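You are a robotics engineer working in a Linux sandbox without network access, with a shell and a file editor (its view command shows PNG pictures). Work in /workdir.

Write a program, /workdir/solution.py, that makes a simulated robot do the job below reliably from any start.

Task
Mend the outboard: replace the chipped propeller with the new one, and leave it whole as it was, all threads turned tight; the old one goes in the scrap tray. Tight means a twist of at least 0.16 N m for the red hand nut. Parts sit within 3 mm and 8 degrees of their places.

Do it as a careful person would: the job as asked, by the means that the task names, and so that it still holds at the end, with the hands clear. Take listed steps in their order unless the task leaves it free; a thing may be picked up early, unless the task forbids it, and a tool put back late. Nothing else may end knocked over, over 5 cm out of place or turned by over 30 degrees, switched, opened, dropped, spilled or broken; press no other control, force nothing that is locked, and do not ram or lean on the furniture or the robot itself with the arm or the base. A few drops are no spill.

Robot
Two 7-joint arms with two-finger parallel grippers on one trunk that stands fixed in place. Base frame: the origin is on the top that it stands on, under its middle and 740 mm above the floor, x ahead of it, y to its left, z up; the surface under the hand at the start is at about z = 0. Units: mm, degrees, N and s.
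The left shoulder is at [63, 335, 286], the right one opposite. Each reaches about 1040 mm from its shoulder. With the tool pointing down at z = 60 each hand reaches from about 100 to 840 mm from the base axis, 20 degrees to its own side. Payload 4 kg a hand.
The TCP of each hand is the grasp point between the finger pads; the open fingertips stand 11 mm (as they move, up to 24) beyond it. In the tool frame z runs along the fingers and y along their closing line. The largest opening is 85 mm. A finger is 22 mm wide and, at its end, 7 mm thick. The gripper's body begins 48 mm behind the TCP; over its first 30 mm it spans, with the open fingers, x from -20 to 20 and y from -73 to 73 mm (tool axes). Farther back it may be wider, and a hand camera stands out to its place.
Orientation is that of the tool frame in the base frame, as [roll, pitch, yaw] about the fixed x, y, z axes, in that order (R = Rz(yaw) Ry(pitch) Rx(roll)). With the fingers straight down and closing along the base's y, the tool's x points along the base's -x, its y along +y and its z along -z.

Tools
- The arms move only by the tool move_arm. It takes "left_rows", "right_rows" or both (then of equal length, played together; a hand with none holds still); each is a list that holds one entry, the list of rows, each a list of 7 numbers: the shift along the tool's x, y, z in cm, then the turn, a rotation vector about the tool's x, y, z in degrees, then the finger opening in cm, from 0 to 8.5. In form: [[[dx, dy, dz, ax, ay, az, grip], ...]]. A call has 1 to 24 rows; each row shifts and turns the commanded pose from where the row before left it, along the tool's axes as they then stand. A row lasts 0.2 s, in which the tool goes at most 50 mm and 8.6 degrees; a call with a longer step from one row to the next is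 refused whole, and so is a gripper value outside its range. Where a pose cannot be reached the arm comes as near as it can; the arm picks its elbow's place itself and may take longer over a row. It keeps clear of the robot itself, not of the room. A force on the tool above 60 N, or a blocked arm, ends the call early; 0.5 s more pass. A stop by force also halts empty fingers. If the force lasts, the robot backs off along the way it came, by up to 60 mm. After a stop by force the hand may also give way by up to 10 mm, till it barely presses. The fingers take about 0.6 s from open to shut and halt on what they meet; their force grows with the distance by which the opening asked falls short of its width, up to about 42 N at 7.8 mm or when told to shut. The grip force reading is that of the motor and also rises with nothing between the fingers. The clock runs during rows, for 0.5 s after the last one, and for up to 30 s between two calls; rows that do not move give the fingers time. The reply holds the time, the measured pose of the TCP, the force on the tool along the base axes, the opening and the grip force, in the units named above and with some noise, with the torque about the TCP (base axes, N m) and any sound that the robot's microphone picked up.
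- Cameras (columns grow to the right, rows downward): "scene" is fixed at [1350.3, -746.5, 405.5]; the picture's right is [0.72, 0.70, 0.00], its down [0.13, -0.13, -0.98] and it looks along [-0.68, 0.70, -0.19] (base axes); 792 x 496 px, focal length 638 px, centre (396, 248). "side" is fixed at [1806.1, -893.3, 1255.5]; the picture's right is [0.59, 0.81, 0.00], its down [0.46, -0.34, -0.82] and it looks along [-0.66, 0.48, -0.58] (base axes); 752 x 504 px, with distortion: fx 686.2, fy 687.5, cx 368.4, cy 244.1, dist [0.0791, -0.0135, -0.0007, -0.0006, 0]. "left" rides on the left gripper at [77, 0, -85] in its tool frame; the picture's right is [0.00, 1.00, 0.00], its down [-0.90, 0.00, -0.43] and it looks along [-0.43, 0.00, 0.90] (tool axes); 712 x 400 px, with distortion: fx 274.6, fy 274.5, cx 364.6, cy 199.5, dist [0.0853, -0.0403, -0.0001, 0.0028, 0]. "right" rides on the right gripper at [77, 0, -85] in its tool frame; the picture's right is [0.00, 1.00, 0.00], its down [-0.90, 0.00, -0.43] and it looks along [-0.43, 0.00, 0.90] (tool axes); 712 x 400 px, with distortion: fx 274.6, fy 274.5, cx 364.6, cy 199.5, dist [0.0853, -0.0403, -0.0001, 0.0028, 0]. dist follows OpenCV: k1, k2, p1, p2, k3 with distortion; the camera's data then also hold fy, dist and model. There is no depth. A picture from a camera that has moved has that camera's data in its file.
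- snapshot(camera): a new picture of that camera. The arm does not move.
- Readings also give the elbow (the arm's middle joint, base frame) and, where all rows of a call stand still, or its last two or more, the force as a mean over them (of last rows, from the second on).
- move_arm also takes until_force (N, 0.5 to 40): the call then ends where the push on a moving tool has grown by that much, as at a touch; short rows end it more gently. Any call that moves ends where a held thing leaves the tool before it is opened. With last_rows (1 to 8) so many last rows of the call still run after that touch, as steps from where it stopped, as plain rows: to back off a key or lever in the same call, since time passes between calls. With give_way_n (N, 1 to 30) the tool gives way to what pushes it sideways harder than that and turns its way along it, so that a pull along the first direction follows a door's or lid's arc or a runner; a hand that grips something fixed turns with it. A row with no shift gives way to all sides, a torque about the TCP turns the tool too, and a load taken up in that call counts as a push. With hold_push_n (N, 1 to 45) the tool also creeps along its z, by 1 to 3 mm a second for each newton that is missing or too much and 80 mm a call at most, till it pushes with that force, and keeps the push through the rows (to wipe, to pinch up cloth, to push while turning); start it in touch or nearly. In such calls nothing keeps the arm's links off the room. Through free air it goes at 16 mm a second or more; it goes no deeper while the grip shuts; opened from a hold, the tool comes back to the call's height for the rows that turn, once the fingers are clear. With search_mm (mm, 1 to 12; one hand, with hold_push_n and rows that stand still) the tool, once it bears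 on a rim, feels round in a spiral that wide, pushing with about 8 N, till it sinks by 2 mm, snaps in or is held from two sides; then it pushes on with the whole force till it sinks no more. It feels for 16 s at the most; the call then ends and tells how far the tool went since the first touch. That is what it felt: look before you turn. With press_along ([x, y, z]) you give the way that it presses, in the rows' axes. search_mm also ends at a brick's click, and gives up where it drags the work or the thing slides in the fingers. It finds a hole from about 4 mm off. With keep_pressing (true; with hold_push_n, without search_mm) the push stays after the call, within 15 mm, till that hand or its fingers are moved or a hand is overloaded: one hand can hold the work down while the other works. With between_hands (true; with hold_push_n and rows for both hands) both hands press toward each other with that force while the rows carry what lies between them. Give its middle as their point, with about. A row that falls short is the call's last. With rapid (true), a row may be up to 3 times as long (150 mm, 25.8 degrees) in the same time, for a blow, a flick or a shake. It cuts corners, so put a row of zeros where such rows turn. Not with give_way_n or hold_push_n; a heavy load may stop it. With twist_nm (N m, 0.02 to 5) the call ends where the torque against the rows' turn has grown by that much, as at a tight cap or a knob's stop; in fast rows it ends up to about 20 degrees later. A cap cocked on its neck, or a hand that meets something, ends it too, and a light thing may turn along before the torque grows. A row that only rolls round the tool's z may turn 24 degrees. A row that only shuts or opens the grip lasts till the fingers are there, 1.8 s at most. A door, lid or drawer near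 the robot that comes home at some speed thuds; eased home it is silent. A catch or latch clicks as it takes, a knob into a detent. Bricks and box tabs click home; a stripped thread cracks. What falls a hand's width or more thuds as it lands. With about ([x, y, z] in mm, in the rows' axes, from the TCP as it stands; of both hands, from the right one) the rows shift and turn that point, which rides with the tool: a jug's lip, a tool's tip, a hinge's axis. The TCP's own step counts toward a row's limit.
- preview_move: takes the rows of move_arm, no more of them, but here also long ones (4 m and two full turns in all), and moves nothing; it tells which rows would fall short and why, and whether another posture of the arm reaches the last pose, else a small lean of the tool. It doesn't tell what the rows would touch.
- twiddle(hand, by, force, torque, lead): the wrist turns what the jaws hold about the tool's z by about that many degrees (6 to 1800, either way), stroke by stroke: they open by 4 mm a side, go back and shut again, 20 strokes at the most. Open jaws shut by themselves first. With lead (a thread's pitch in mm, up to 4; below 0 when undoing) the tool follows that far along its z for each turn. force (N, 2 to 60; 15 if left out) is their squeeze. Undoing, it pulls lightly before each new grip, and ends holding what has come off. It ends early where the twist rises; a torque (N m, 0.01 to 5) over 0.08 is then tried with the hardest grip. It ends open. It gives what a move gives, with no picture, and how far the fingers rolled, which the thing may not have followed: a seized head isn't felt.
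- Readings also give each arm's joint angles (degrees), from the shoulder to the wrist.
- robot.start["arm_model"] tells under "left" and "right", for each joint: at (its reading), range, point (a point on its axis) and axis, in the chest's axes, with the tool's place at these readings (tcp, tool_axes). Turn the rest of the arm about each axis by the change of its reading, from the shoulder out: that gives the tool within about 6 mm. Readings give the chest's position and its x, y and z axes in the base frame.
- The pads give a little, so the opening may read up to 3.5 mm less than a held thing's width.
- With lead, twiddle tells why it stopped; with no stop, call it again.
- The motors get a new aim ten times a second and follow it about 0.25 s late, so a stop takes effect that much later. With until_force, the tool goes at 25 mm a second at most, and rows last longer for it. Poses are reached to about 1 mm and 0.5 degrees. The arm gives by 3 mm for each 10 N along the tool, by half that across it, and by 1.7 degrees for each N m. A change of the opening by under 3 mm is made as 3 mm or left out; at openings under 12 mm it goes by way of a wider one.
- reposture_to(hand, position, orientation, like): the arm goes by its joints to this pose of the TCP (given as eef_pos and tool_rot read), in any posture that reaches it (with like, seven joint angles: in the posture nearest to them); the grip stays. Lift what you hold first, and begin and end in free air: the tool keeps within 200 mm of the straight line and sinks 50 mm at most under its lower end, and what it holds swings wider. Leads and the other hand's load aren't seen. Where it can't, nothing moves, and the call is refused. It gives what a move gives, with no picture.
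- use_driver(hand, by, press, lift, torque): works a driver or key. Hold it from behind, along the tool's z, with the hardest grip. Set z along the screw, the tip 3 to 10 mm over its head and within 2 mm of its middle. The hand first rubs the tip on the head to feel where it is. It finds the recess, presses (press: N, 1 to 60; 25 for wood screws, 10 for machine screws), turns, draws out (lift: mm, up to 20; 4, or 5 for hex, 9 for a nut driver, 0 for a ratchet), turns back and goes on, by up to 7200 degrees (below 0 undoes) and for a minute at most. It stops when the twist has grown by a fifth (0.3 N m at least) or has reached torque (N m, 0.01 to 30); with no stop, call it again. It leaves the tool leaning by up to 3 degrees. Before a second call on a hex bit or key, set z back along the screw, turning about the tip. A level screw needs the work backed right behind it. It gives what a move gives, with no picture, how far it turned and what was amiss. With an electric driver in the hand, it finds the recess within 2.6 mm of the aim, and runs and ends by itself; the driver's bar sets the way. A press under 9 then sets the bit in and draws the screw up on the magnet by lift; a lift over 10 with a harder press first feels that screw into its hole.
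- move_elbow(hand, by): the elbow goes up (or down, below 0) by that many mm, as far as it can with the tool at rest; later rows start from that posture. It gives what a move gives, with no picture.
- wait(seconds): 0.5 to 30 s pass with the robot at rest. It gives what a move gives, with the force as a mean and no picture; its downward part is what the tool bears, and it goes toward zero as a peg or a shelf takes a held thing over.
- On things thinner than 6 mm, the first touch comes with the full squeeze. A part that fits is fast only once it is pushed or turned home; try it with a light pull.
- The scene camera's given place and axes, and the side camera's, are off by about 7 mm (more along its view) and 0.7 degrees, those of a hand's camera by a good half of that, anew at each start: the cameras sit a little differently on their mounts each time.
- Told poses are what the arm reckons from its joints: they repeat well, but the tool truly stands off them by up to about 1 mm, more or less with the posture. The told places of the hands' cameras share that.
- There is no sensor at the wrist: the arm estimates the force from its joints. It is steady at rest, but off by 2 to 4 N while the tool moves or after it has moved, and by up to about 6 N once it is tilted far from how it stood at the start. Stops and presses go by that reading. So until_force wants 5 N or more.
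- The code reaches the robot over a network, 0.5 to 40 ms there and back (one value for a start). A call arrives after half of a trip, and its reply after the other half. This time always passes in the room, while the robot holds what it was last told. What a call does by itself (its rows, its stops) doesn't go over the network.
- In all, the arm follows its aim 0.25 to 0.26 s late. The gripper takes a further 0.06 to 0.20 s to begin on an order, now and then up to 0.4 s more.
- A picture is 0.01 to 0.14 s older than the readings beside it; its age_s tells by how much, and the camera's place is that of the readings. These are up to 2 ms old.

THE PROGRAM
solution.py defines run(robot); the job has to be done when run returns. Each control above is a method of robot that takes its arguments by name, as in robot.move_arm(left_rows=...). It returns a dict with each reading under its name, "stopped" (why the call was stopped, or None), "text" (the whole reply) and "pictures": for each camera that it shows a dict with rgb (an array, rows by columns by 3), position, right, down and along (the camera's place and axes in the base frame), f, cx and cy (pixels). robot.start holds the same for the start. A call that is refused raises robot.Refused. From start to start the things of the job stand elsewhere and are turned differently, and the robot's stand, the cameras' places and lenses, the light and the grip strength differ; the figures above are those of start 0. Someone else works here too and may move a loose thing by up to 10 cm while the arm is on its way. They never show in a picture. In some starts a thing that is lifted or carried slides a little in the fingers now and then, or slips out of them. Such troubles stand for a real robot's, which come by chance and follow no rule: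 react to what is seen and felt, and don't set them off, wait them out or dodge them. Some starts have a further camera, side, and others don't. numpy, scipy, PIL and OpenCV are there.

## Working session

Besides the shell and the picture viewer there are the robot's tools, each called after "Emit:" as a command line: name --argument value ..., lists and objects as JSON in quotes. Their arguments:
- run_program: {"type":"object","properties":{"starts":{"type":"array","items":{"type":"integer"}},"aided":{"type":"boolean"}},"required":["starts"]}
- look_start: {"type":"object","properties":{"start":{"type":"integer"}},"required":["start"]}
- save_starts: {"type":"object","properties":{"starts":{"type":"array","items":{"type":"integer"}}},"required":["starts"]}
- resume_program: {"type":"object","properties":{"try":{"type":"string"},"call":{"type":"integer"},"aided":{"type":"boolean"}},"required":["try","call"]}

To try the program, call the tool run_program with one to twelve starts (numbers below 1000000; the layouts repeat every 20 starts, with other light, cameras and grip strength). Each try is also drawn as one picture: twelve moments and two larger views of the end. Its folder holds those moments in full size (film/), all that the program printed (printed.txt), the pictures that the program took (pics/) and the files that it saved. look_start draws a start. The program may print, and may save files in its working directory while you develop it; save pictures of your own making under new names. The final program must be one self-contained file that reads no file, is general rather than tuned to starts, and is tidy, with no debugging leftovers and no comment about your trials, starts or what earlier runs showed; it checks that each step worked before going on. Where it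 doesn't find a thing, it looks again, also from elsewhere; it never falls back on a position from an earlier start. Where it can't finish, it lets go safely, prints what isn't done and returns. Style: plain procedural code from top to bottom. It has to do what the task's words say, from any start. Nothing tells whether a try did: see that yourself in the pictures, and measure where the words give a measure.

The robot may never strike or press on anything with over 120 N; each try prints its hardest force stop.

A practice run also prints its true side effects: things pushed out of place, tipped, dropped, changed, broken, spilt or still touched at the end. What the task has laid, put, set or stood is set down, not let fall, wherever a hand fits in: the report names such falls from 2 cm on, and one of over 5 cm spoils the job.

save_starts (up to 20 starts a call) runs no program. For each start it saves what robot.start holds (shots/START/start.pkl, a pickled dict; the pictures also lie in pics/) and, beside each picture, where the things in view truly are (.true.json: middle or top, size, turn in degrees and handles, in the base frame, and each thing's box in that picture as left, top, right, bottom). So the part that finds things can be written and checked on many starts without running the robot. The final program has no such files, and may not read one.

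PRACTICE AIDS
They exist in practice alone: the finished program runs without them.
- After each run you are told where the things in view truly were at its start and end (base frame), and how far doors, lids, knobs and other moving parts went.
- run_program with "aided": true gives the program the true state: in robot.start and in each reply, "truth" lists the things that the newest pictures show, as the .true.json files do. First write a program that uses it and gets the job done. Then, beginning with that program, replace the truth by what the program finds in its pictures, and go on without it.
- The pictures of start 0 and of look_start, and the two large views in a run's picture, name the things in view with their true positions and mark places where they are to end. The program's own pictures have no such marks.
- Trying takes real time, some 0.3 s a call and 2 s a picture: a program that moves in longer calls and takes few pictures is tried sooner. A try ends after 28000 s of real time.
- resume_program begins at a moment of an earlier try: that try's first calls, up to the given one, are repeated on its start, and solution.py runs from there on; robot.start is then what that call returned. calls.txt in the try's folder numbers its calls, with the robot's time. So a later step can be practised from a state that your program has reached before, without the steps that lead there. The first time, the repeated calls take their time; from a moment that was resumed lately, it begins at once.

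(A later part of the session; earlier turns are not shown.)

View /workdir/dev/m.png

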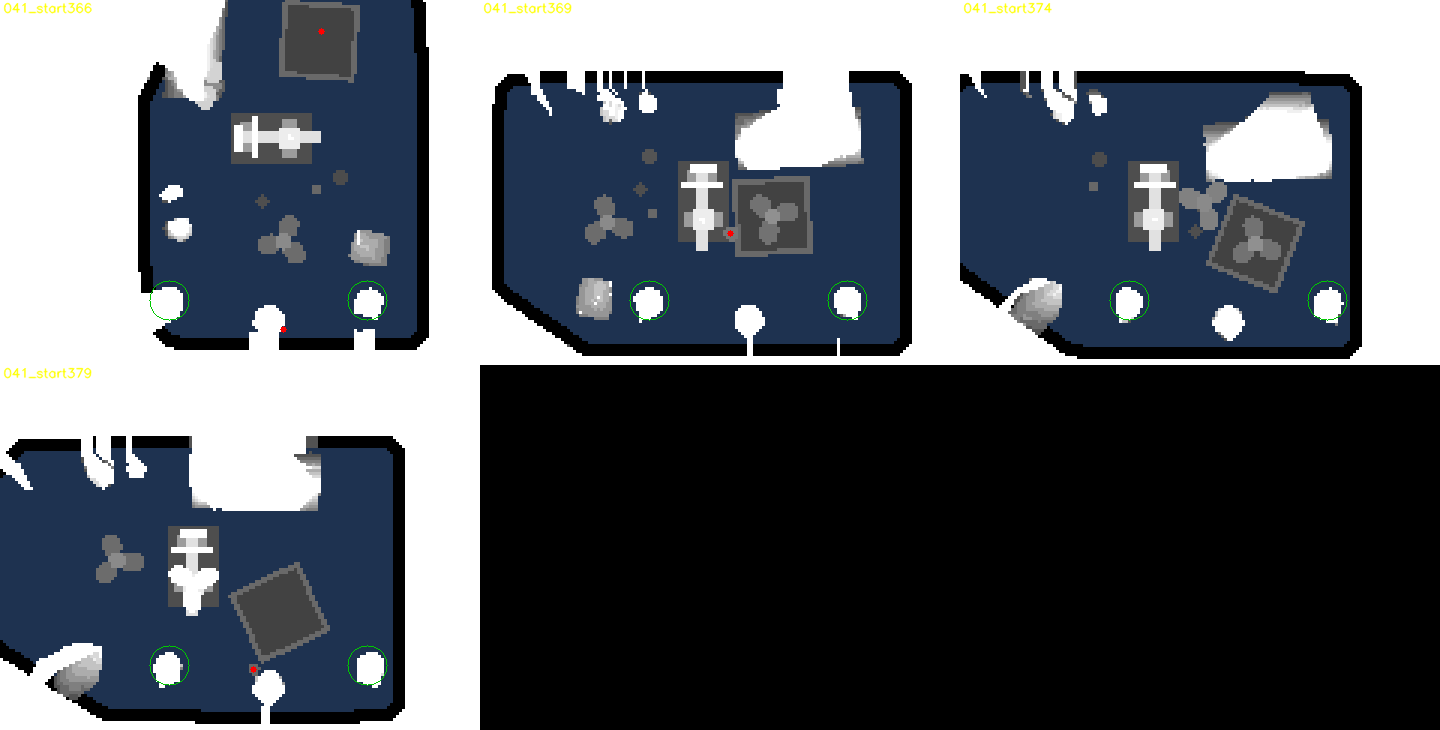

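```bash
cd /workdir && wc -l dev/src/*.py && cat dev/build.sh && cat dev/src/a_head.py dev/src/b_motion.py
```

```text
   68 dev/src/a_head.py
  162 dev/src/b_motion.py
  198 dev/src/c2_fit.py
  172 dev/src/c_vision.py
  151 dev/src/d_plan.py
   28 dev/src/dbg0.py
  205 dev/src/e_look.py
  524 dev/src/f_steps.py
   19 dev/src/x1.py
  200 dev/src/x2.py
   19 dev/src/x3.py
   13 dev/src/x4.py
   61 dev/src/x5.py
   25 dev/src/x6.py
   25 dev/src/x7.py
   19 dev/src/x8.py
   44 dev/src/x9.py
   65 dev/src/z_dbg.py
 1998 total
#!/bin/sh
cd /workdir/dev/src
cat a_head.py b_motion.py c_vision.py c2_fit.py d_plan.py e_look.py f_steps.py > ../../solution.py
[ "$1" = final ] || cat z_dbg.py >> ../../solution.py
python -m py_compile ../../solution.py && wc -l ../../solution.py
import contextlib
import itertools
import math

import cv2
import numpy as np
from scipy import ndimage, optimize
from scipy.spatial.transform import Rotation

# The robot (mm).
SHOULDER = {'left': np.array([60.0, 330.0, 286.0]), 'right': np.array([60.0, -330.0, 286.0])}
SIDE = {'left': 1, 'right': -1}
UPPER_ARM, FOREARM, HAND = 420.8, 314.4, 309.5
CAMERA = np.array([77.0, 0.0, -85.0])
UP = np.array([0.0, 0.0, 1.0])
REST = np.array([300.0, 380.0, 480.0])  # where the idle left hand waits; the right one waits opposite
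MEETING = np.array([450.0, 0.0, 440.0])  # where one hand passes a thing to the other
HOVER = 55.0
SLIDE = 8.0  # how far a part may slide down in the fingers unnoticed
SHIFTING = 10.0  # the cost, in mm of room for the hand, of a grip that only shifts a lying part

# The outboard on its stand: the level of each part's underside on the shaft, and the stand as boxes
# (half width, from, to, height) in a frame on the shaft whose y runs up the outboard's leg.
SEAT = {'old': 118.0, 'new': 118.0, 'spacer': 170.0, 'ring': 182.0, 'nut': 193.0, 'cap': 210.0}
SHAFT_TOP = 221.0
BOARD_TOP = 12.0
STAND = [(85, -75, 190, BOARD_TOP), (58, -24, 24, 64), (46, 128, 166, 64), (16, -102, 176, 110),
         (32, -32, 32, 118), (66, 106, 124, 198), (44, 162, 178, 130)]
TRAY_HALF, TRAY_FLOOR, TRAY_RIM = 120.0, 4.0, 30.0

# The parts: name, radius, height, and width between the shut jaws.
TITLE = {'cap': 'cone cap', 'nut': 'hand nut', 'ring': 'anode ring', 'spacer': 'spacer',
         'old': 'chipped propeller', 'new': 'new propeller'}
RADIUS = {'cap': 14.0, 'nut': 17.0, 'ring': 19.5, 'spacer': 15.0, 'old': 86.0, 'new': 86.0}
HEIGHT = {'cap': 30.0, 'nut': 16.0, 'ring': 11.0, 'spacer': 12.0, 'old': 52.0, 'new': 52.0}
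WIDTH = {'cap': 27.8, 'nut': 33.4, 'ring': 38.0, 'spacer': 29.2, 'old': 44.0, 'new': 44.0}
PITCH, THREAD = 1.5, 9.0

# How the parts look: (radius, height) along the body, and the radii of the circles on the lower and upper face.
PROFILE = {'cap': [(13.3, 0), (13.7, 11), (12.5, 17.5), (10.6, 22.5), (7.7, 26.5), (2, 29.6)],
           'nut': [(16, 0), (16, 16)], 'ring': [(19.2, 0), (19.2, 11)], 'spacer': [(14.8, 0), (14.8, 12)],
           'old': [(24, 0), (21.5, 52)], 'new': [(24, 0), (21.5, 52)]}
MARKS = {'cap': ([], []), 'nut': ([4.4], [7.6, 4.3]), 'ring': ([19.2, 6.4], [19.2, 6.4]),
         'spacer': ([14.8, 6.4], [14.8, 6.4]), 'old': ([24, 6.4], [21.5, 6.4]), 'new': ([24, 6.4], [21.5, 6.4])}
PROPELLERS = ('old', 'new')
EITHER_WAY_UP = ('ring', 'spacer', 'old')

# The map of the work top.
CELL = 10.0
GRID = np.moveaxis(np.mgrid[-150:1200:CELL, -700:900:CELL], 0, 2)
TALLEST = 285.0
WALL, OVERHANG = 310.0, 55.0  # the unknown beyond the top's edge counts as a wall, this far out
TOP_COLOUR = np.array([78.0, 104.0, 122.0], np.float32)

S = {}


class Stuck(Exception):
    """The job cannot go on."""


class Hidden(Stuck):
    """A loose part is not seen, or no hand gets at it."""


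class Lost(Exception):
    """The part is not in the fingers."""


# ---------------------------------------------------------------- moving

def wrap(angle, period=360.0):
    return (angle + period / 2) % period - period / 2


def spin(axis, angle):
    return Rotation.from_euler(axis, angle, degrees=True).as_matrix()


def above(xy, z):
    return np.array([xy[0], xy[1], z], float)


def bearing(angle):
    return np.array([math.cos(math.radians(angle)), math.sin(math.radians(angle))])


def tool_axes(heading, tilt=0.0):
    """Fingers down with the camera on the side `heading`; `tilt` leans the fingertips that way."""
    return spin('z', heading) @ np.diag([1.0, -1.0, -1.0]) @ spin('y', tilt)


def reading(name):
    return S['last'][S['hand'] + '_' + name]


def pose():
    return np.array(reading('eef_pos'), float), spin('xyz', reading('tool_rot'))


def azimuth(point, hand=None):
    d = np.asarray(point)[:2] - SHOULDER[hand or S['hand']][:2]
    return math.degrees(math.atan2(d[1], d[0]))


def attitude():
    """Heading and tilt of the tool, the heading counted on past 180 degrees as the wrist is wound."""
    p, axes = pose()
    wound = azimuth(p) - SIDE[S['hand']] * sum(reading('joint angles')[4::2])
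    heading = wound + wrap(math.degrees(math.atan2(axes[0, 1], -axes[1, 1])) - wound)
    return heading, math.degrees(math.atan2(axes[2, 0], -axes[2, 2]))


def fingertip(gap):
    """How far the fingertips stand beyond the TCP at this opening."""
    return math.sqrt(57.5 ** 2 - (gap / 2 - 5.5) ** 2) - 33


def row(shift=(0, 0, 0), turn=(0, 0, 0)):
    return [float(v) for v in (*np.divide(shift, 10), *turn, S['grip'][S['hand']] / 10)]


def play(rows, **options):
    """Runs the rows; tells why they were stopped, if they were."""
    for first in range(0, len(rows), 24):
        S['last'] = S['robot'].move_arm(**{S['hand'] + '_rows': [rows[first:first + 24]]}, **options)
        S['heard'] += [line for line in S['last']['text'].splitlines() if line.startswith('heard')]
        if S['last']['stopped']:
            return S['last']['stopped']
    return None


def jaws(gap):
    S['grip'][S['hand']] = gap
    play([row()])


def route(stops, step):
    """Rows that lead in straight lines through the stops, each a (point, heading, tilt)."""
    p, axes = pose()
    heading, tilt = attitude()
    askew = Rotation.from_matrix(axes.T @ tool_axes(heading, tilt)).as_rotvec(degrees=True)
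    count = math.ceil((np.linalg.norm(askew) - 1) / 6)
    rows = [row(turn=askew / count) for _ in range(count)]
    axes = tool_axes(heading, tilt) if rows else axes
    for goal, new_heading, new_tilt in stops:
        start, length = p, np.linalg.norm(goal - p)
        turn = math.hypot(new_heading - heading, new_tilt - tilt)
        count = max(1, math.ceil(length / step), math.ceil(turn / 7.5))
        shares = np.cumsum([0.5] + [1] * (count - 1) + [0.5]) / count if count > 1 else [1.0]
        for s in shares:
            q = start + s * (goal - start)
            turned = tool_axes(heading + s * (new_heading - heading), tilt + s * (new_tilt - tilt))
            rows.append(row(axes.T @ (q - p), Rotation.from_matrix(axes.T @ turned).as_rotvec(degrees=True)))
            p, axes = q, turned
        heading, tilt = new_heading, new_tilt
    return rows


def move(point, heading=None, tilt=None, step=40, **options):
    now = attitude()
    stop = (np.asarray(point, float), now[0] if heading is None else heading, now[1] if tilt is None else tilt)
    return play(route([stop], step), **options)


def back_off():
    p, axes = pose()
    move(p - HOVER * axes[:, 2])


def roll_rows(angle, step=22):
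    count = max(1, math.ceil(abs(angle) / step))
    return [row(turn=(0, 0, angle / count))] * count


def settle(point, heading, tilt=0.0, within=0.5):
    """Brings the tool to a pose in free air, correcting what the first move leaves over."""
    for _ in range(4):
        p, axes = pose()
        angle = math.degrees(Rotation.from_matrix(axes.T @ tool_axes(heading, tilt)).magnitude())
        if np.linalg.norm((p - point)[:2]) < within and max(abs(p[2] - point[2]), angle) < within + 0.4:
            return
        move(point, heading, tilt, step=25)


def arm_plan(point, heading, tilt, hand):
    """Joint angles of the elbow-up posture for a tool pose, or None where the arm does not reach it with ease."""
    along = tool_axes(heading, tilt)[:, 2]
    wrist = np.asarray(point) - HAND * along
    out, high = np.linalg.norm((wrist - SHOULDER[hand])[:2]), wrist[2] - SHOULDER[hand][2]
    span = math.hypot(out, high)
    if not 260 < span < 718 or out < 165 or np.linalg.norm((point - SHOULDER[hand])[:2]) < 110:
        return None
    if min(point[0], wrist[0]) < 0 or np.linalg.norm(wrist[:2] - REST[:2] * (1, -SIDE[hand])) < 200:
        return None
    elbow = math.acos((span ** 2 - UPPER_ARM ** 2 - FOREARM ** 2) / (2 * UPPER_ARM * FOREARM))
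    lean = math.atan2(out, high) - math.atan2(FOREARM * math.sin(elbow), UPPER_ARM + FOREARM * math.cos(elbow))
    swing = azimuth(wrist, hand)
    forearm = above(bearing(swing) * math.sin(lean + elbow), math.cos(lean + elbow))
    bend = math.degrees(math.acos(np.clip(forearm @ along, -1, 1)))
    if bend > 114:
        return None
    side = -SIDE[hand]
    return [side * swing, math.degrees(lean), 0.0, math.degrees(elbow), 0.0, bend, side * wrap(heading - swing)]


def swing_to(point, heading):
    """Goes by the joints into the elbow-up posture, fingers down; only for poses high above everything."""
    S['last'] = S['robot'].reposture_to(hand=S['hand'], position=[float(v) for v in point],
                                        orientation=[180.0, 0.0, float(wrap(heading))],
                                        like=arm_plan(point, heading, 0, S['hand']))


def unwind():
    """Takes the hand up high and the arm back into its plain posture."""
    swing = azimuth(pose()[0])
    move(above(pose()[0], max(pose()[0][2], 380)))
    with contextlib.suppress(S['robot'].Refused):
        swing_to(above(SHOULDER[S['hand']][:2] + 420 * bearing(swing), 420), swing)


def cramped():
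    """Whether the elbow hangs low or the wrist has flipped over."""
    twist, bend = reading('joint angles')[4:6]
    return reading('elbow')[2] < 330 or bend < 0 and abs(twist) > 100


def raise_elbow():
    if abs(reading('joint angles')[2]) > 35:
        S['last'] = S['robot'].move_elbow(hand=S['hand'], by=200)
```

```bash
cd /workdir && cat dev/src/f_steps.py
```

```text
# ---------------------------------------------------------------- taking and setting down

def opening(name):
    return WIDTH[name] + 24


def stands_right(name, place):
    return place['up'][2] == 1 or place['up'][2] == -1 and name in EITHER_WAY_UP


def grips(name, place, wanted):
    """The ways to take a part and, if need be, to set it down better: cost, hand, heading, tilt, gap and end tilt.

    A lying part is righted by taking it at one tilt and setting it down at another; an overturned nut takes two
    goes. Any other grip only serves to shift it to where there is room for that."""
    up, slant = place['up'], math.hypot(*place['up'][:2])
    square = math.degrees(math.atan2(up[1], up[0])) if slant else place['yaw'] + 15
    for hand, turn, tilt in itertools.product(SIDE, range(-120, 121, 10), {wanted, -45, -25, 0, 20, 35, 50}):
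        swing = azimuth(place['at'], hand)
        heading = swing + wrap(square - swing, 30) + turn
        along, across = up[:2] @ bearing(heading), abs(up[:2] @ bearing(heading + 90))
        pitch = math.degrees(math.atan2(along, up[2]))
        pitch = wrap(pitch - 45, 360 if name in ('cap', 'nut') else 180) + 45
        end = tilt + (90 if pitch > 140 else pitch)
        cost = 0.01 * abs(turn) + 0.02 * abs(tilt - wanted) + 3 * (hand != S['worker'])
        if stands_right(name, place):
            cost += 4 * ((hand, tilt) != (S['worker'], wanted)) + (turn % 30 > 0)
        elif across < 0.2 and -55 < end < 70:
            cost += 10 * across + 0.1 * max(end - 50, 0) + 0.1 * abs(tilt) * (not slant and name == 'new')
        else:
            cost, end = cost + SHIFTING + 8 * across * abs(along), tilt
        for gap in (opening(name), WIDTH[name] + 11) if across < 0.2 else (opening(name),):
            yield cost + 2 * (gap < opening(name)), hand, heading, tilt, gap, float(np.clip(end, -45, 56))


def choose_grip(name, place, room, wanted=0.0, blocked=(), worst=-np.inf):
    """The grip with the most room at the least cost, leaving out those in which the hand has met something."""
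    best = (worst, None)
    for cost, hand, heading, tilt, gap, end in sorted(grips(name, place, wanted)):
        if 12 - cost <= best[0]:
            break
        if not any(abs(wrap(heading - h)) < 15 and tilt == t for h, t in blocked):
            space = clearance(room, hand, grip_point(name, place, heading, tilt), heading, tilt, gap, HOVER)
            if space > 1 and min(space, 12) - cost > best[0]:
                best = (min(space, 12) - cost, (hand, heading, tilt, gap, end))
    return best[1]


def still_there(name, reach):
    """Checks a part's place in a new picture and puts it right; tells whether the part was seen there."""
    place, pic = S['places'][name], look()
    at, match = fit(pic, name, place['at'], reach, place['up'])
    yaw, clearness = blade_yaw(pic, name, dict(place, at=at)) if name in PROPELLERS else (place['yaw'], 1.0)
    seen = match > 0.27 and clearness > 0.3
    if seen:
        place.update(at=at, yaw=yaw if reach > 10 else place['yaw'])
    return seen


def approach(name, heading, tilt, gap):
    """Brings the open jaws round a part, looking on the way; tells whether they got there."""
    place, back = S['places'][name], -HOVER * tool_axes(heading, tilt)[:, 2]
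    fresh, yaw = place.pop('fresh', False), place['yaw']
    S['grip'][S['hand']] = gap
    travel(grip_point(name, place, heading, tilt) + back, heading, tilt)
    if tilt > -30 and not still_there(name, 14) and not fresh:
        return False
    heading += wrap(place['yaw'] - yaw, 30)
    point = grip_point(name, place, heading, tilt)
    settle(point + back, heading, tilt, within=1.5)
    there = not move(point, heading, tilt, step=10, until_force=10) or np.linalg.norm(pose()[0] - point) < 4
    if there and (tilt < 0 or still_there(name, 7) or fresh):
        settle(grip_point(name, place, heading, tilt), heading, tilt)
        return True
    move(point + back)
    return False


def shut_on(name):
    """Grips a part, and notes how it hangs in the hand."""
    place, (heading, tilt) = S['places'][name], attitude()
    axes = tool_axes(heading, tilt)
    S['hang'], S['axis'] = axes.T @ (place['at'] - pose()[0]) * (1, 0, 1), axes.T @ place['up']
    S['twist'] = round((place['yaw'] - heading + 15) / 30) * 30 - 15
    jaws(0)
    S['held'] = name
    check_hold()
    if stands_right(name, place) and abs(reading('finger_gap') - WIDTH[name]) > 6:
        raise Lost()


def note_sag():
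    """Reads from a picture how far the held part has slid down in the upright fingers."""
    pic, heading = look(), attitude()[0]
    expected = pose()[0] + hang(heading)
    centre, match = fit(pic, S['held'], expected - 2 * UP, 9, deep=7)
    if match > 0.14:
        sight, ahead = centre - pic['position'], above(bearing(heading), 0)
        level = pic['position'][2] + sight[2] * ((expected - pic['position']) @ ahead) / (sight @ ahead)
        S['hang'][2] -= np.clip(level - expected[2], -14, 8) * (abs(level - expected[2]) > 1.5)


def turn_over(name):
    """Passes an overturned propeller to the other hand, which so holds it the right way up."""
    def go(distance, tilt, shift=0):
        side = SIDE[S['hand']]
        move(MEETING + (0, distance * side, 0) - shift, 90 * side, tilt)

    giver, taker, hung = S['hand'], 'left' if S['hand'] == 'right' else 'right', S['hang']
    unwind()
    check_hold()
    for S['hand'] in (taker, giver):
        go(300, 0)
        go(150, -90)
    go(0, -90, hang(90 * SIDE[giver], -90))
    middle = pose()[0] + pose()[1] @ hung
    S['hand'], S['hang'] = taker, np.array([0, 0, 13 + fingertip(WIDTH[name])])
    point = middle - hang(90 * SIDE[taker], -90)
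    jaws(85)
    settle(point + (0, 30 * SIDE[taker], 0), 90 * SIDE[taker], -90)
    move(point, step=10, until_force=10)
    jaws(0)
    if abs(reading('finger_gap') - WIDTH[name]) > 6:
        giver, taker, S['hang'] = taker, giver, hung
    else:
        S['axis'] = -UP
    S['hand'] = giver
    jaws(85)
    for S['hand'] in (giver, taker):
        go(150, -90)
        go(300, 0)
    S['hand'] = giver
    move(*rest_pose())
    S['hand'] = taker
    check_hold()


def room_round(name):
    place = S['places'][name]
    return surroundings(name, place['at'][2] - depth(name, place['up']))


def make_room(name):
    """Sets aside a loose part that keeps the hands from this one."""
    at = S['places'][name]['at']
    for other, place in S['places'].items():
        loose = place and other not in (name, 'old', *stack())
        if loose and np.linalg.norm(place['at'] - at) < RADIUS[other] + 50:
            if choose_grip(other, place, room_round(other)):
                carry_out(set_aside, other)
                return look_again(name, at)
    raise Hidden('no hand gets at the %s' % TITLE[name])


def take(name, wanted=0.0):
    """Leaves a part upright in the working hand at the wanted tilt; one that lies awkwardly is laid better first."""
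    blocked = []
    if S['places'][name] is None:
        find(name, S['shaft'])
    for _ in range(12):
        place = S['places'][name]
        if name in stack():
            use(S['worker'])
            return take_off(name, wanted)
        grip = choose_grip(name, place, room_round(name), wanted, blocked)
        if grip is None:
            make_room(name)
            continue
        hand, heading, tilt, gap, end = grip
        use(hand)
        if not approach(name, heading, tilt, gap):
            find(name, place['at'])
            blocked = blocked + [(heading, tilt)] if np.linalg.norm(S['places'][name]['at'] - place['at']) < 6 else []
            continue
        shut_on(name)
        move(pose()[0] + 8 * UP)
        back_off()
        check_hold()
        if stands_right(name, place) and (hand, tilt) == (S['worker'], wanted):
            return None
        if name == 'new' and place['up'][2] == -1 and tilt == 0:
            turn_over(name)
        park(name, end)
        unwind()
        look_again(name, S['places'][name]['at'])
        blocked = []
    raise Stuck('the %s could not be taken' % TITLE[name])


def lower(z):
    """Goes straight down, slowly at the last, till the load rests; tells how far above the level z that is."""
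    for level, step in ((z + 3, 4), (z - 4, 1.2)):
        for _ in range(4):
            before = pose()[0][2]
            stopped = before > level + 0.5 and move(above(pose()[0], level), step=step, until_force=6)
            check_hold()
            if not stopped:
                break
            if pose()[0][2] > before - 1 or pose()[0][2] < z + 1.5:
                return pose()[0][2] - z
    return pose()[0][2] - z


def release(name, place):
    jaws(opening(name))
    S['held'], S['places'][name] = None, place
    move(pose()[0] + HOVER * UP)


def laid_down(name, xy, floor, heading, tilt):
    """The place of the held part when it is set down at a spot, and where the TCP then is."""
    up = tool_axes(heading, tilt) @ S['axis']
    at = above(xy, floor + depth(name, up))
    point = at - hang(heading, tilt)
    point[2] += max(0.0, floor + 1 - hand_at(point, heading, tilt, WIDTH[name])[:20, 2].min())
    return {'at': at, 'up': np.sign(up[2]) * UP if abs(up[2]) > 0.93 else up, 'yaw': heading + S['twist']}, point


def parking_spot(name, tilt):
    """A free spot on the top near the outboard that the working hand reaches, and the heading to get there with."""
    room, heights = surroundings(name), obstacles(name)
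    free, low, inland = (ndimage.distance_transform_edt(m) * CELL for m in (heights == 0, heights < 70, S['table']))
    score = (2 * np.minimum(free, RADIUS[name] + 55) + np.minimum(low, 140) + np.minimum(inland, 220)
             - 0.6 * distance_to(S['shaft']))
    reach = distance_to(SHOULDER[S['worker']])
    usable = (inland > 60) & (GRID[..., 0] > 150) & (reach > 290)
    turns = (0, 30, -30, 60, -60, 90, -90)
    for needed, farthest in ((30, 650), (12, 650), (12, 830)):
        spots = usable & (reach < farthest) & (free > RADIUS[name] + needed + 8)
        for xy in GRID[spots][np.argsort(-score[spots])]:
            for heading in azimuth(xy) + np.array(turns[::-1] if tilt > 40 else turns):
                place, point = laid_down(name, xy, 0, heading, tilt)
                if (clearance(room, S['hand'], point, heading, tilt, opening(name)) > needed
                        and arm_plan(point + 110 * UP, heading, tilt, S['hand'])
                        and (stands_right(name, place) or choose_grip(name, place, room, worst=16 - SHIFTING))):
                    return xy, heading
    raise Stuck('there is no room to set the %s down' % TITLE[name])


def park(name, tilt=None):
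    """Sets the held part down on a bare spot of the top, with the hand at this tilt or as it is."""
    tilt = round(attitude()[1] / 5) * 5 if tilt is None else tilt
    for _ in range(6):
        xy, heading = parking_spot(name, tilt)
        place, point = laid_down(name, xy, 0, heading, tilt)
        travel(point + 110 * UP, heading, tilt)
        pic = look()
        spot = project(pic, above(xy, 0) + np.vstack([circle(r, 0) for r in (8, 16, 24, 32)]))
        if name in PROPELLERS or abs(tilt) > 42 or sample(np.maximum(pic['top'], pic['hidden']), spot).mean() > 0.8:
            move(point + 20 * UP)
            check_hold()
            if lower(point[2]) < SLIDE + 4:
                return release(name, place)
            move(point + 110 * UP)
        S['heights'][distance_to(xy) < 45] = 60
    raise Stuck('no bare spot was found for the %s' % TITLE[name])


# ---------------------------------------------------------------- working on the shaft

def stack():
    """The parts that are on the shaft, from the top down."""
    return [name for name in TITLE if (S['places'][name] or {}).get('mounted')]


def reach_shaft(name, heading, tilt=0.0):
    """Brings the open jaws round the uppermost part on the shaft."""
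    point = grip_point(name, S['places'][name], heading, tilt)
    S['grip'][S['hand']] = opening(name)
    for _ in range(3):
        travel(above(point, max(point[2] + HOVER, SHAFT_TOP + 40)), heading, tilt)
        if not move(point, heading, tilt, step=10, until_force=10) or pose()[0][2] < point[2] + 3:
            return settle(point, heading, tilt)
    raise Stuck('the fingers do not get round the %s' % TITLE[name])


def pull_cap():
    level = pose()[0][2]
    for force in (25, 35, 45):
        play([row()] * 5, hold_push_n=force, press_along=(pose()[1].T @ UP).tolist())
        check_hold()
        if pose()[0][2] > level + 20 and abs(reading('contact_force')[2]) < 10:
            return
    raise Stuck('the cap does not come off')


def unscrew():
    """Turns the nut back half a turn at a time, till a light pull lifts it."""
    place, start = S['places']['nut'], S['work'] - 90
    reach_shaft('nut', start)
    for _ in range(24):
        jaws(0)
        play([row((0, 0, -PITCH / 16), (0, 0, -22.5))] * 8)
        place['at'][2] = min(place['at'][2] + PITCH / 2, on_shaft('nut', THREAD)['at'][2])
        if place['at'][2] > on_shaft('nut', THREAD - 1)['at'][2]:
            if not move(pose()[0] + 8 * UP, step=2, until_force=8):
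                place['loose'] = True
                place['at'][2] += 8
                return
        jaws(WIDTH['nut'] + 14)
        play(roll_rows(180))
        settle(grip_point('nut', place, start), start, within=1)
    raise Stuck('the nut does not come off')


def over_shaft(name, heading, tilt=0.0):
    """Where the TCP is when the held part hangs clear above the shaft's end."""
    return above(S['shaft'], SHAFT_TOP + SLIDE + 8 + HEIGHT[name] / 2) - hang(heading, tilt)


def take_off(name, tilt):
    """Lifts the uppermost part off the shaft."""
    if name == 'nut' and not S['places'][name].get('loose'):
        unscrew()
    else:
        reach_shaft(name, S['work'], tilt)
    shut_on(name)
    if name == 'cap':
        pull_cap()
    clear = over_shaft(name, *attitude())[2]
    if pose()[0][2] < clear:
        move(above(pose()[0], clear), step=15)
    check_hold()


def thread_on(name):
    """Lowers the held part over the shaft till it rests on what is below it."""
    heading = S['work'] + wrap(S['stand_yaw'] - S['twist'] - S['work'], 120 if name in PROPELLERS else 30)
    place = on_shaft(name, THREAD if name == 'nut' else 0)
    travel(over_shaft(name, heading), heading)
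    for _ in range(3):
        note_sag()
        settle(over_shaft(name, heading), heading)
        for feel in range(3):
            if feel:
                play([row()] * 3, hold_push_n=7, search_mm=4)
                check_hold()
            if lower(place['at'][2] - hang(heading)[2]) < 6:
                return dict(place, loose=True)
        move(above(pose()[0], over_shaft(name, heading)[2]), step=15)
        check_hold()
    park(name)
    return None


def tighten():
    """Screws the nut down half a turn at a time; tells whether it came tight at the end of its thread."""
    place, start = S['places']['nut'], S['work'] + 90
    for stroke in range(20):
        jaws(WIDTH['nut'] + 14)
        play(roll_rows(attitude()[0] - start))
        settle(grip_point('nut', place, start), start, within=1)
        idle = reading('wrist_torque')[2]
        jaws(0)
        count = 8 if stroke < 10 else 24
        stopped = play([row((0, 0, PITCH / 2 / count), (0, 0, 180 / count))] * count, twist_nm=0.35)
        place['at'][2] = max(place['at'][2] - PITCH / 2, on_shaft('nut')['at'][2])
        for _ in range(12 if stopped else 0):
            if reading('wrist_torque')[2] - idle > 0.48:
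                place['loose'] = False
                return stroke >= 9
            play([row(turn=(0, 0, 2))])
    return False


def press_cap():
    """Presses on the cap's tip with the shut fingers; tells whether it snapped home."""
    jaws(0)
    tip = above(S['shaft'], SEAT['cap'] + HEIGHT['cap'] + fingertip(0))
    settle(tip + 12 * UP, S['work'])
    S['heard'] = []
    lower(tip[2])
    for _ in range(16):
        if any('snap' in sound for sound in S['heard']) or reading('contact_force')[2] > 50:
            break
        play([row((0, 0, 1))] * 2)
    play([row((0, 0, -20))] * 2)
    return any('snap' in sound for sound in S['heard'])


def seen_on_shaft(name):
    """Whether a picture from above shows the part at its place on the shaft."""
    S['grip'][S['hand']] = 85
    travel(above(S['shaft'], SEAT[name] + HEIGHT[name] + 70), S['work'])
    centre, match = fit(look(), name, S['places'][name]['at'], 8)
    return match > 0.15 and np.linalg.norm(centre[:2] - S['shaft']) < 3.5


def felt_on_shaft(name):
    """Whether the jaws meet the part at its place on the shaft."""
    reach_shaft(name, S['work'])
    jaws(0)
    gap = reading('finger_gap')
    release(name, S['places'][name])
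    return abs(gap - WIDTH[name]) < 4


# ---------------------------------------------------------------- the steps of the job

def set_aside(name):
    far = np.linalg.norm(S['shaft'] - SHOULDER[S['worker']][:2]) > 500
    take(name, 40.0 if name == 'cap' and far and name in stack() else 0.0)
    park(name)
    return True


def scrap(name):
    """Sets the chipped propeller down in the middle of the tray."""
    over_tray, heading = {'at': above(S['tray'][0], 80), 'up': UP}, azimuth(S['tray'][0], S['worker'])
    tilt = next((tilt for tilt in range(0, 60, 5)
                 if arm_plan(grip_point(name, over_tray, heading, tilt), heading, tilt, S['worker'])), 60)
    take(name, tilt)
    for _ in range(4):
        S['tray'] = find_tray([look()], S['tray']) or S['tray']
        place, point = laid_down(name, S['tray'][0], TRAY_FLOOR, heading, tilt)
        if np.linalg.norm((pose()[0] - point)[:2]) < 25:
            move(above(point, pose()[0][2]))
            if lower(point[2]) < SLIDE + 2:
                release(name, place)
                if not still_there(name, 14):
                    look_again(name, place['at'])
                return np.linalg.norm(S['places'][name]['at'] - place['at']) < 20
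        travel(point + 42 * UP, heading, tilt)
    park(name)
    return False


def mount(name):
    take(name)
    place = thread_on(name)
    if place is None:
        return False
    S['held'], S['places'][name] = None, place
    fast = tighten() if name == 'nut' else True
    release(name, place)
    if name == 'cap':
        fast = press_cap()
    return fast and (seen_on_shaft(name) or felt_on_shaft(name))


def align(name):
    """Turns the propeller on the shaft till its blades stand as the old one's did; tells if they already did."""
    S['grip'][S['hand']] = 85
    travel(above(S['shaft'], SHAFT_TOP + 40), S['work'])
    place = S['places'][name]
    yaw, clearness = blade_yaw(look(), name, place)
    error = wrap(yaw - S['stand_yaw'], 120)
    if abs(error) < 3.5 or clearness < 0.3:
        return True
    heading = S['work'] + wrap(error, 30)
    reach_shaft(name, heading)
    jaws(0)
    play(roll_rows(error, 5))
    release(name, place)
    return False


def recover(name):
    """Finds a part again that has left the fingers."""
    S['held'] = None
    near = pose()[0]
    jaws(opening(name))
    back_off()
    S['places'][name] = dict(on_shaft(name, THREAD if name == 'nut' else 0), loose=True)
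    if np.linalg.norm(near[:2] - S['shaft']) > 60 or not seen_on_shaft(name):
        find(name, near)


def carry_out(step, name):
    for _ in range(6):
        try:
            if step(name):
                return
        except Lost:
            recover(name)
    raise Stuck('it failed again and again')


def let_go(refused):
    """Sets down whatever the hand still holds and takes the hand clear."""
    try:
        if S['held']:
            park(S['held'])
        jaws(85)
        withdraw()
    except (Stuck, Lost, refused) as trouble:
        print('The hand could not be taken clear:', trouble)


def plan(mounted, hidden):
    """The steps of the job with these parts on the shaft; hidden parts are fetched once the shaft is bare."""
    return ([('scrap the', scrap, name) if name == 'old' else ('take off the', set_aside, name) for name in mounted]
            + [('fetch the', set_aside, name) for name in hidden]
            + [('put on the', mount, name) for name in ('new', 'spacer', 'ring')]
            + [('align the', align, 'new'), ('screw on the', mount, 'nut'), ('press on the', mount, 'cap')])


def run(robot):
    S.clear()
    S.update(robot=robot, last=robot.start, hand='right', held=None, heard=[], places={},
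             grip={hand: 85.0 for hand in SIDE}, mount={hand: np.zeros(6) for hand in SIDE},
             gains={hand: colour_gains(robot.start['pictures'][hand]) for hand in SIDE},
             heights=np.full(GRID.shape[:2], TALLEST))
    hidden = []
    to_do = plan(('cap', 'nut', 'ring', 'spacer', 'old'), hidden)
    try:
        get_bearings()
        while to_do:
            _, step, name = to_do[0]
            try:
                carry_out(step, name)
                to_do.pop(0)
            except Hidden:
                if name in hidden or not stack():
                    raise
                hidden.append(name)
                to_do = plan(stack(), hidden)
        print('The outboard is mended.')
    except (Stuck, robot.Refused) as trouble:
        print('Stopped:', trouble)
        print('Not done:', '; '.join('%s %s' % (words, TITLE[name]) for words, _, name in to_do))
    let_go(robot.Refused)
```

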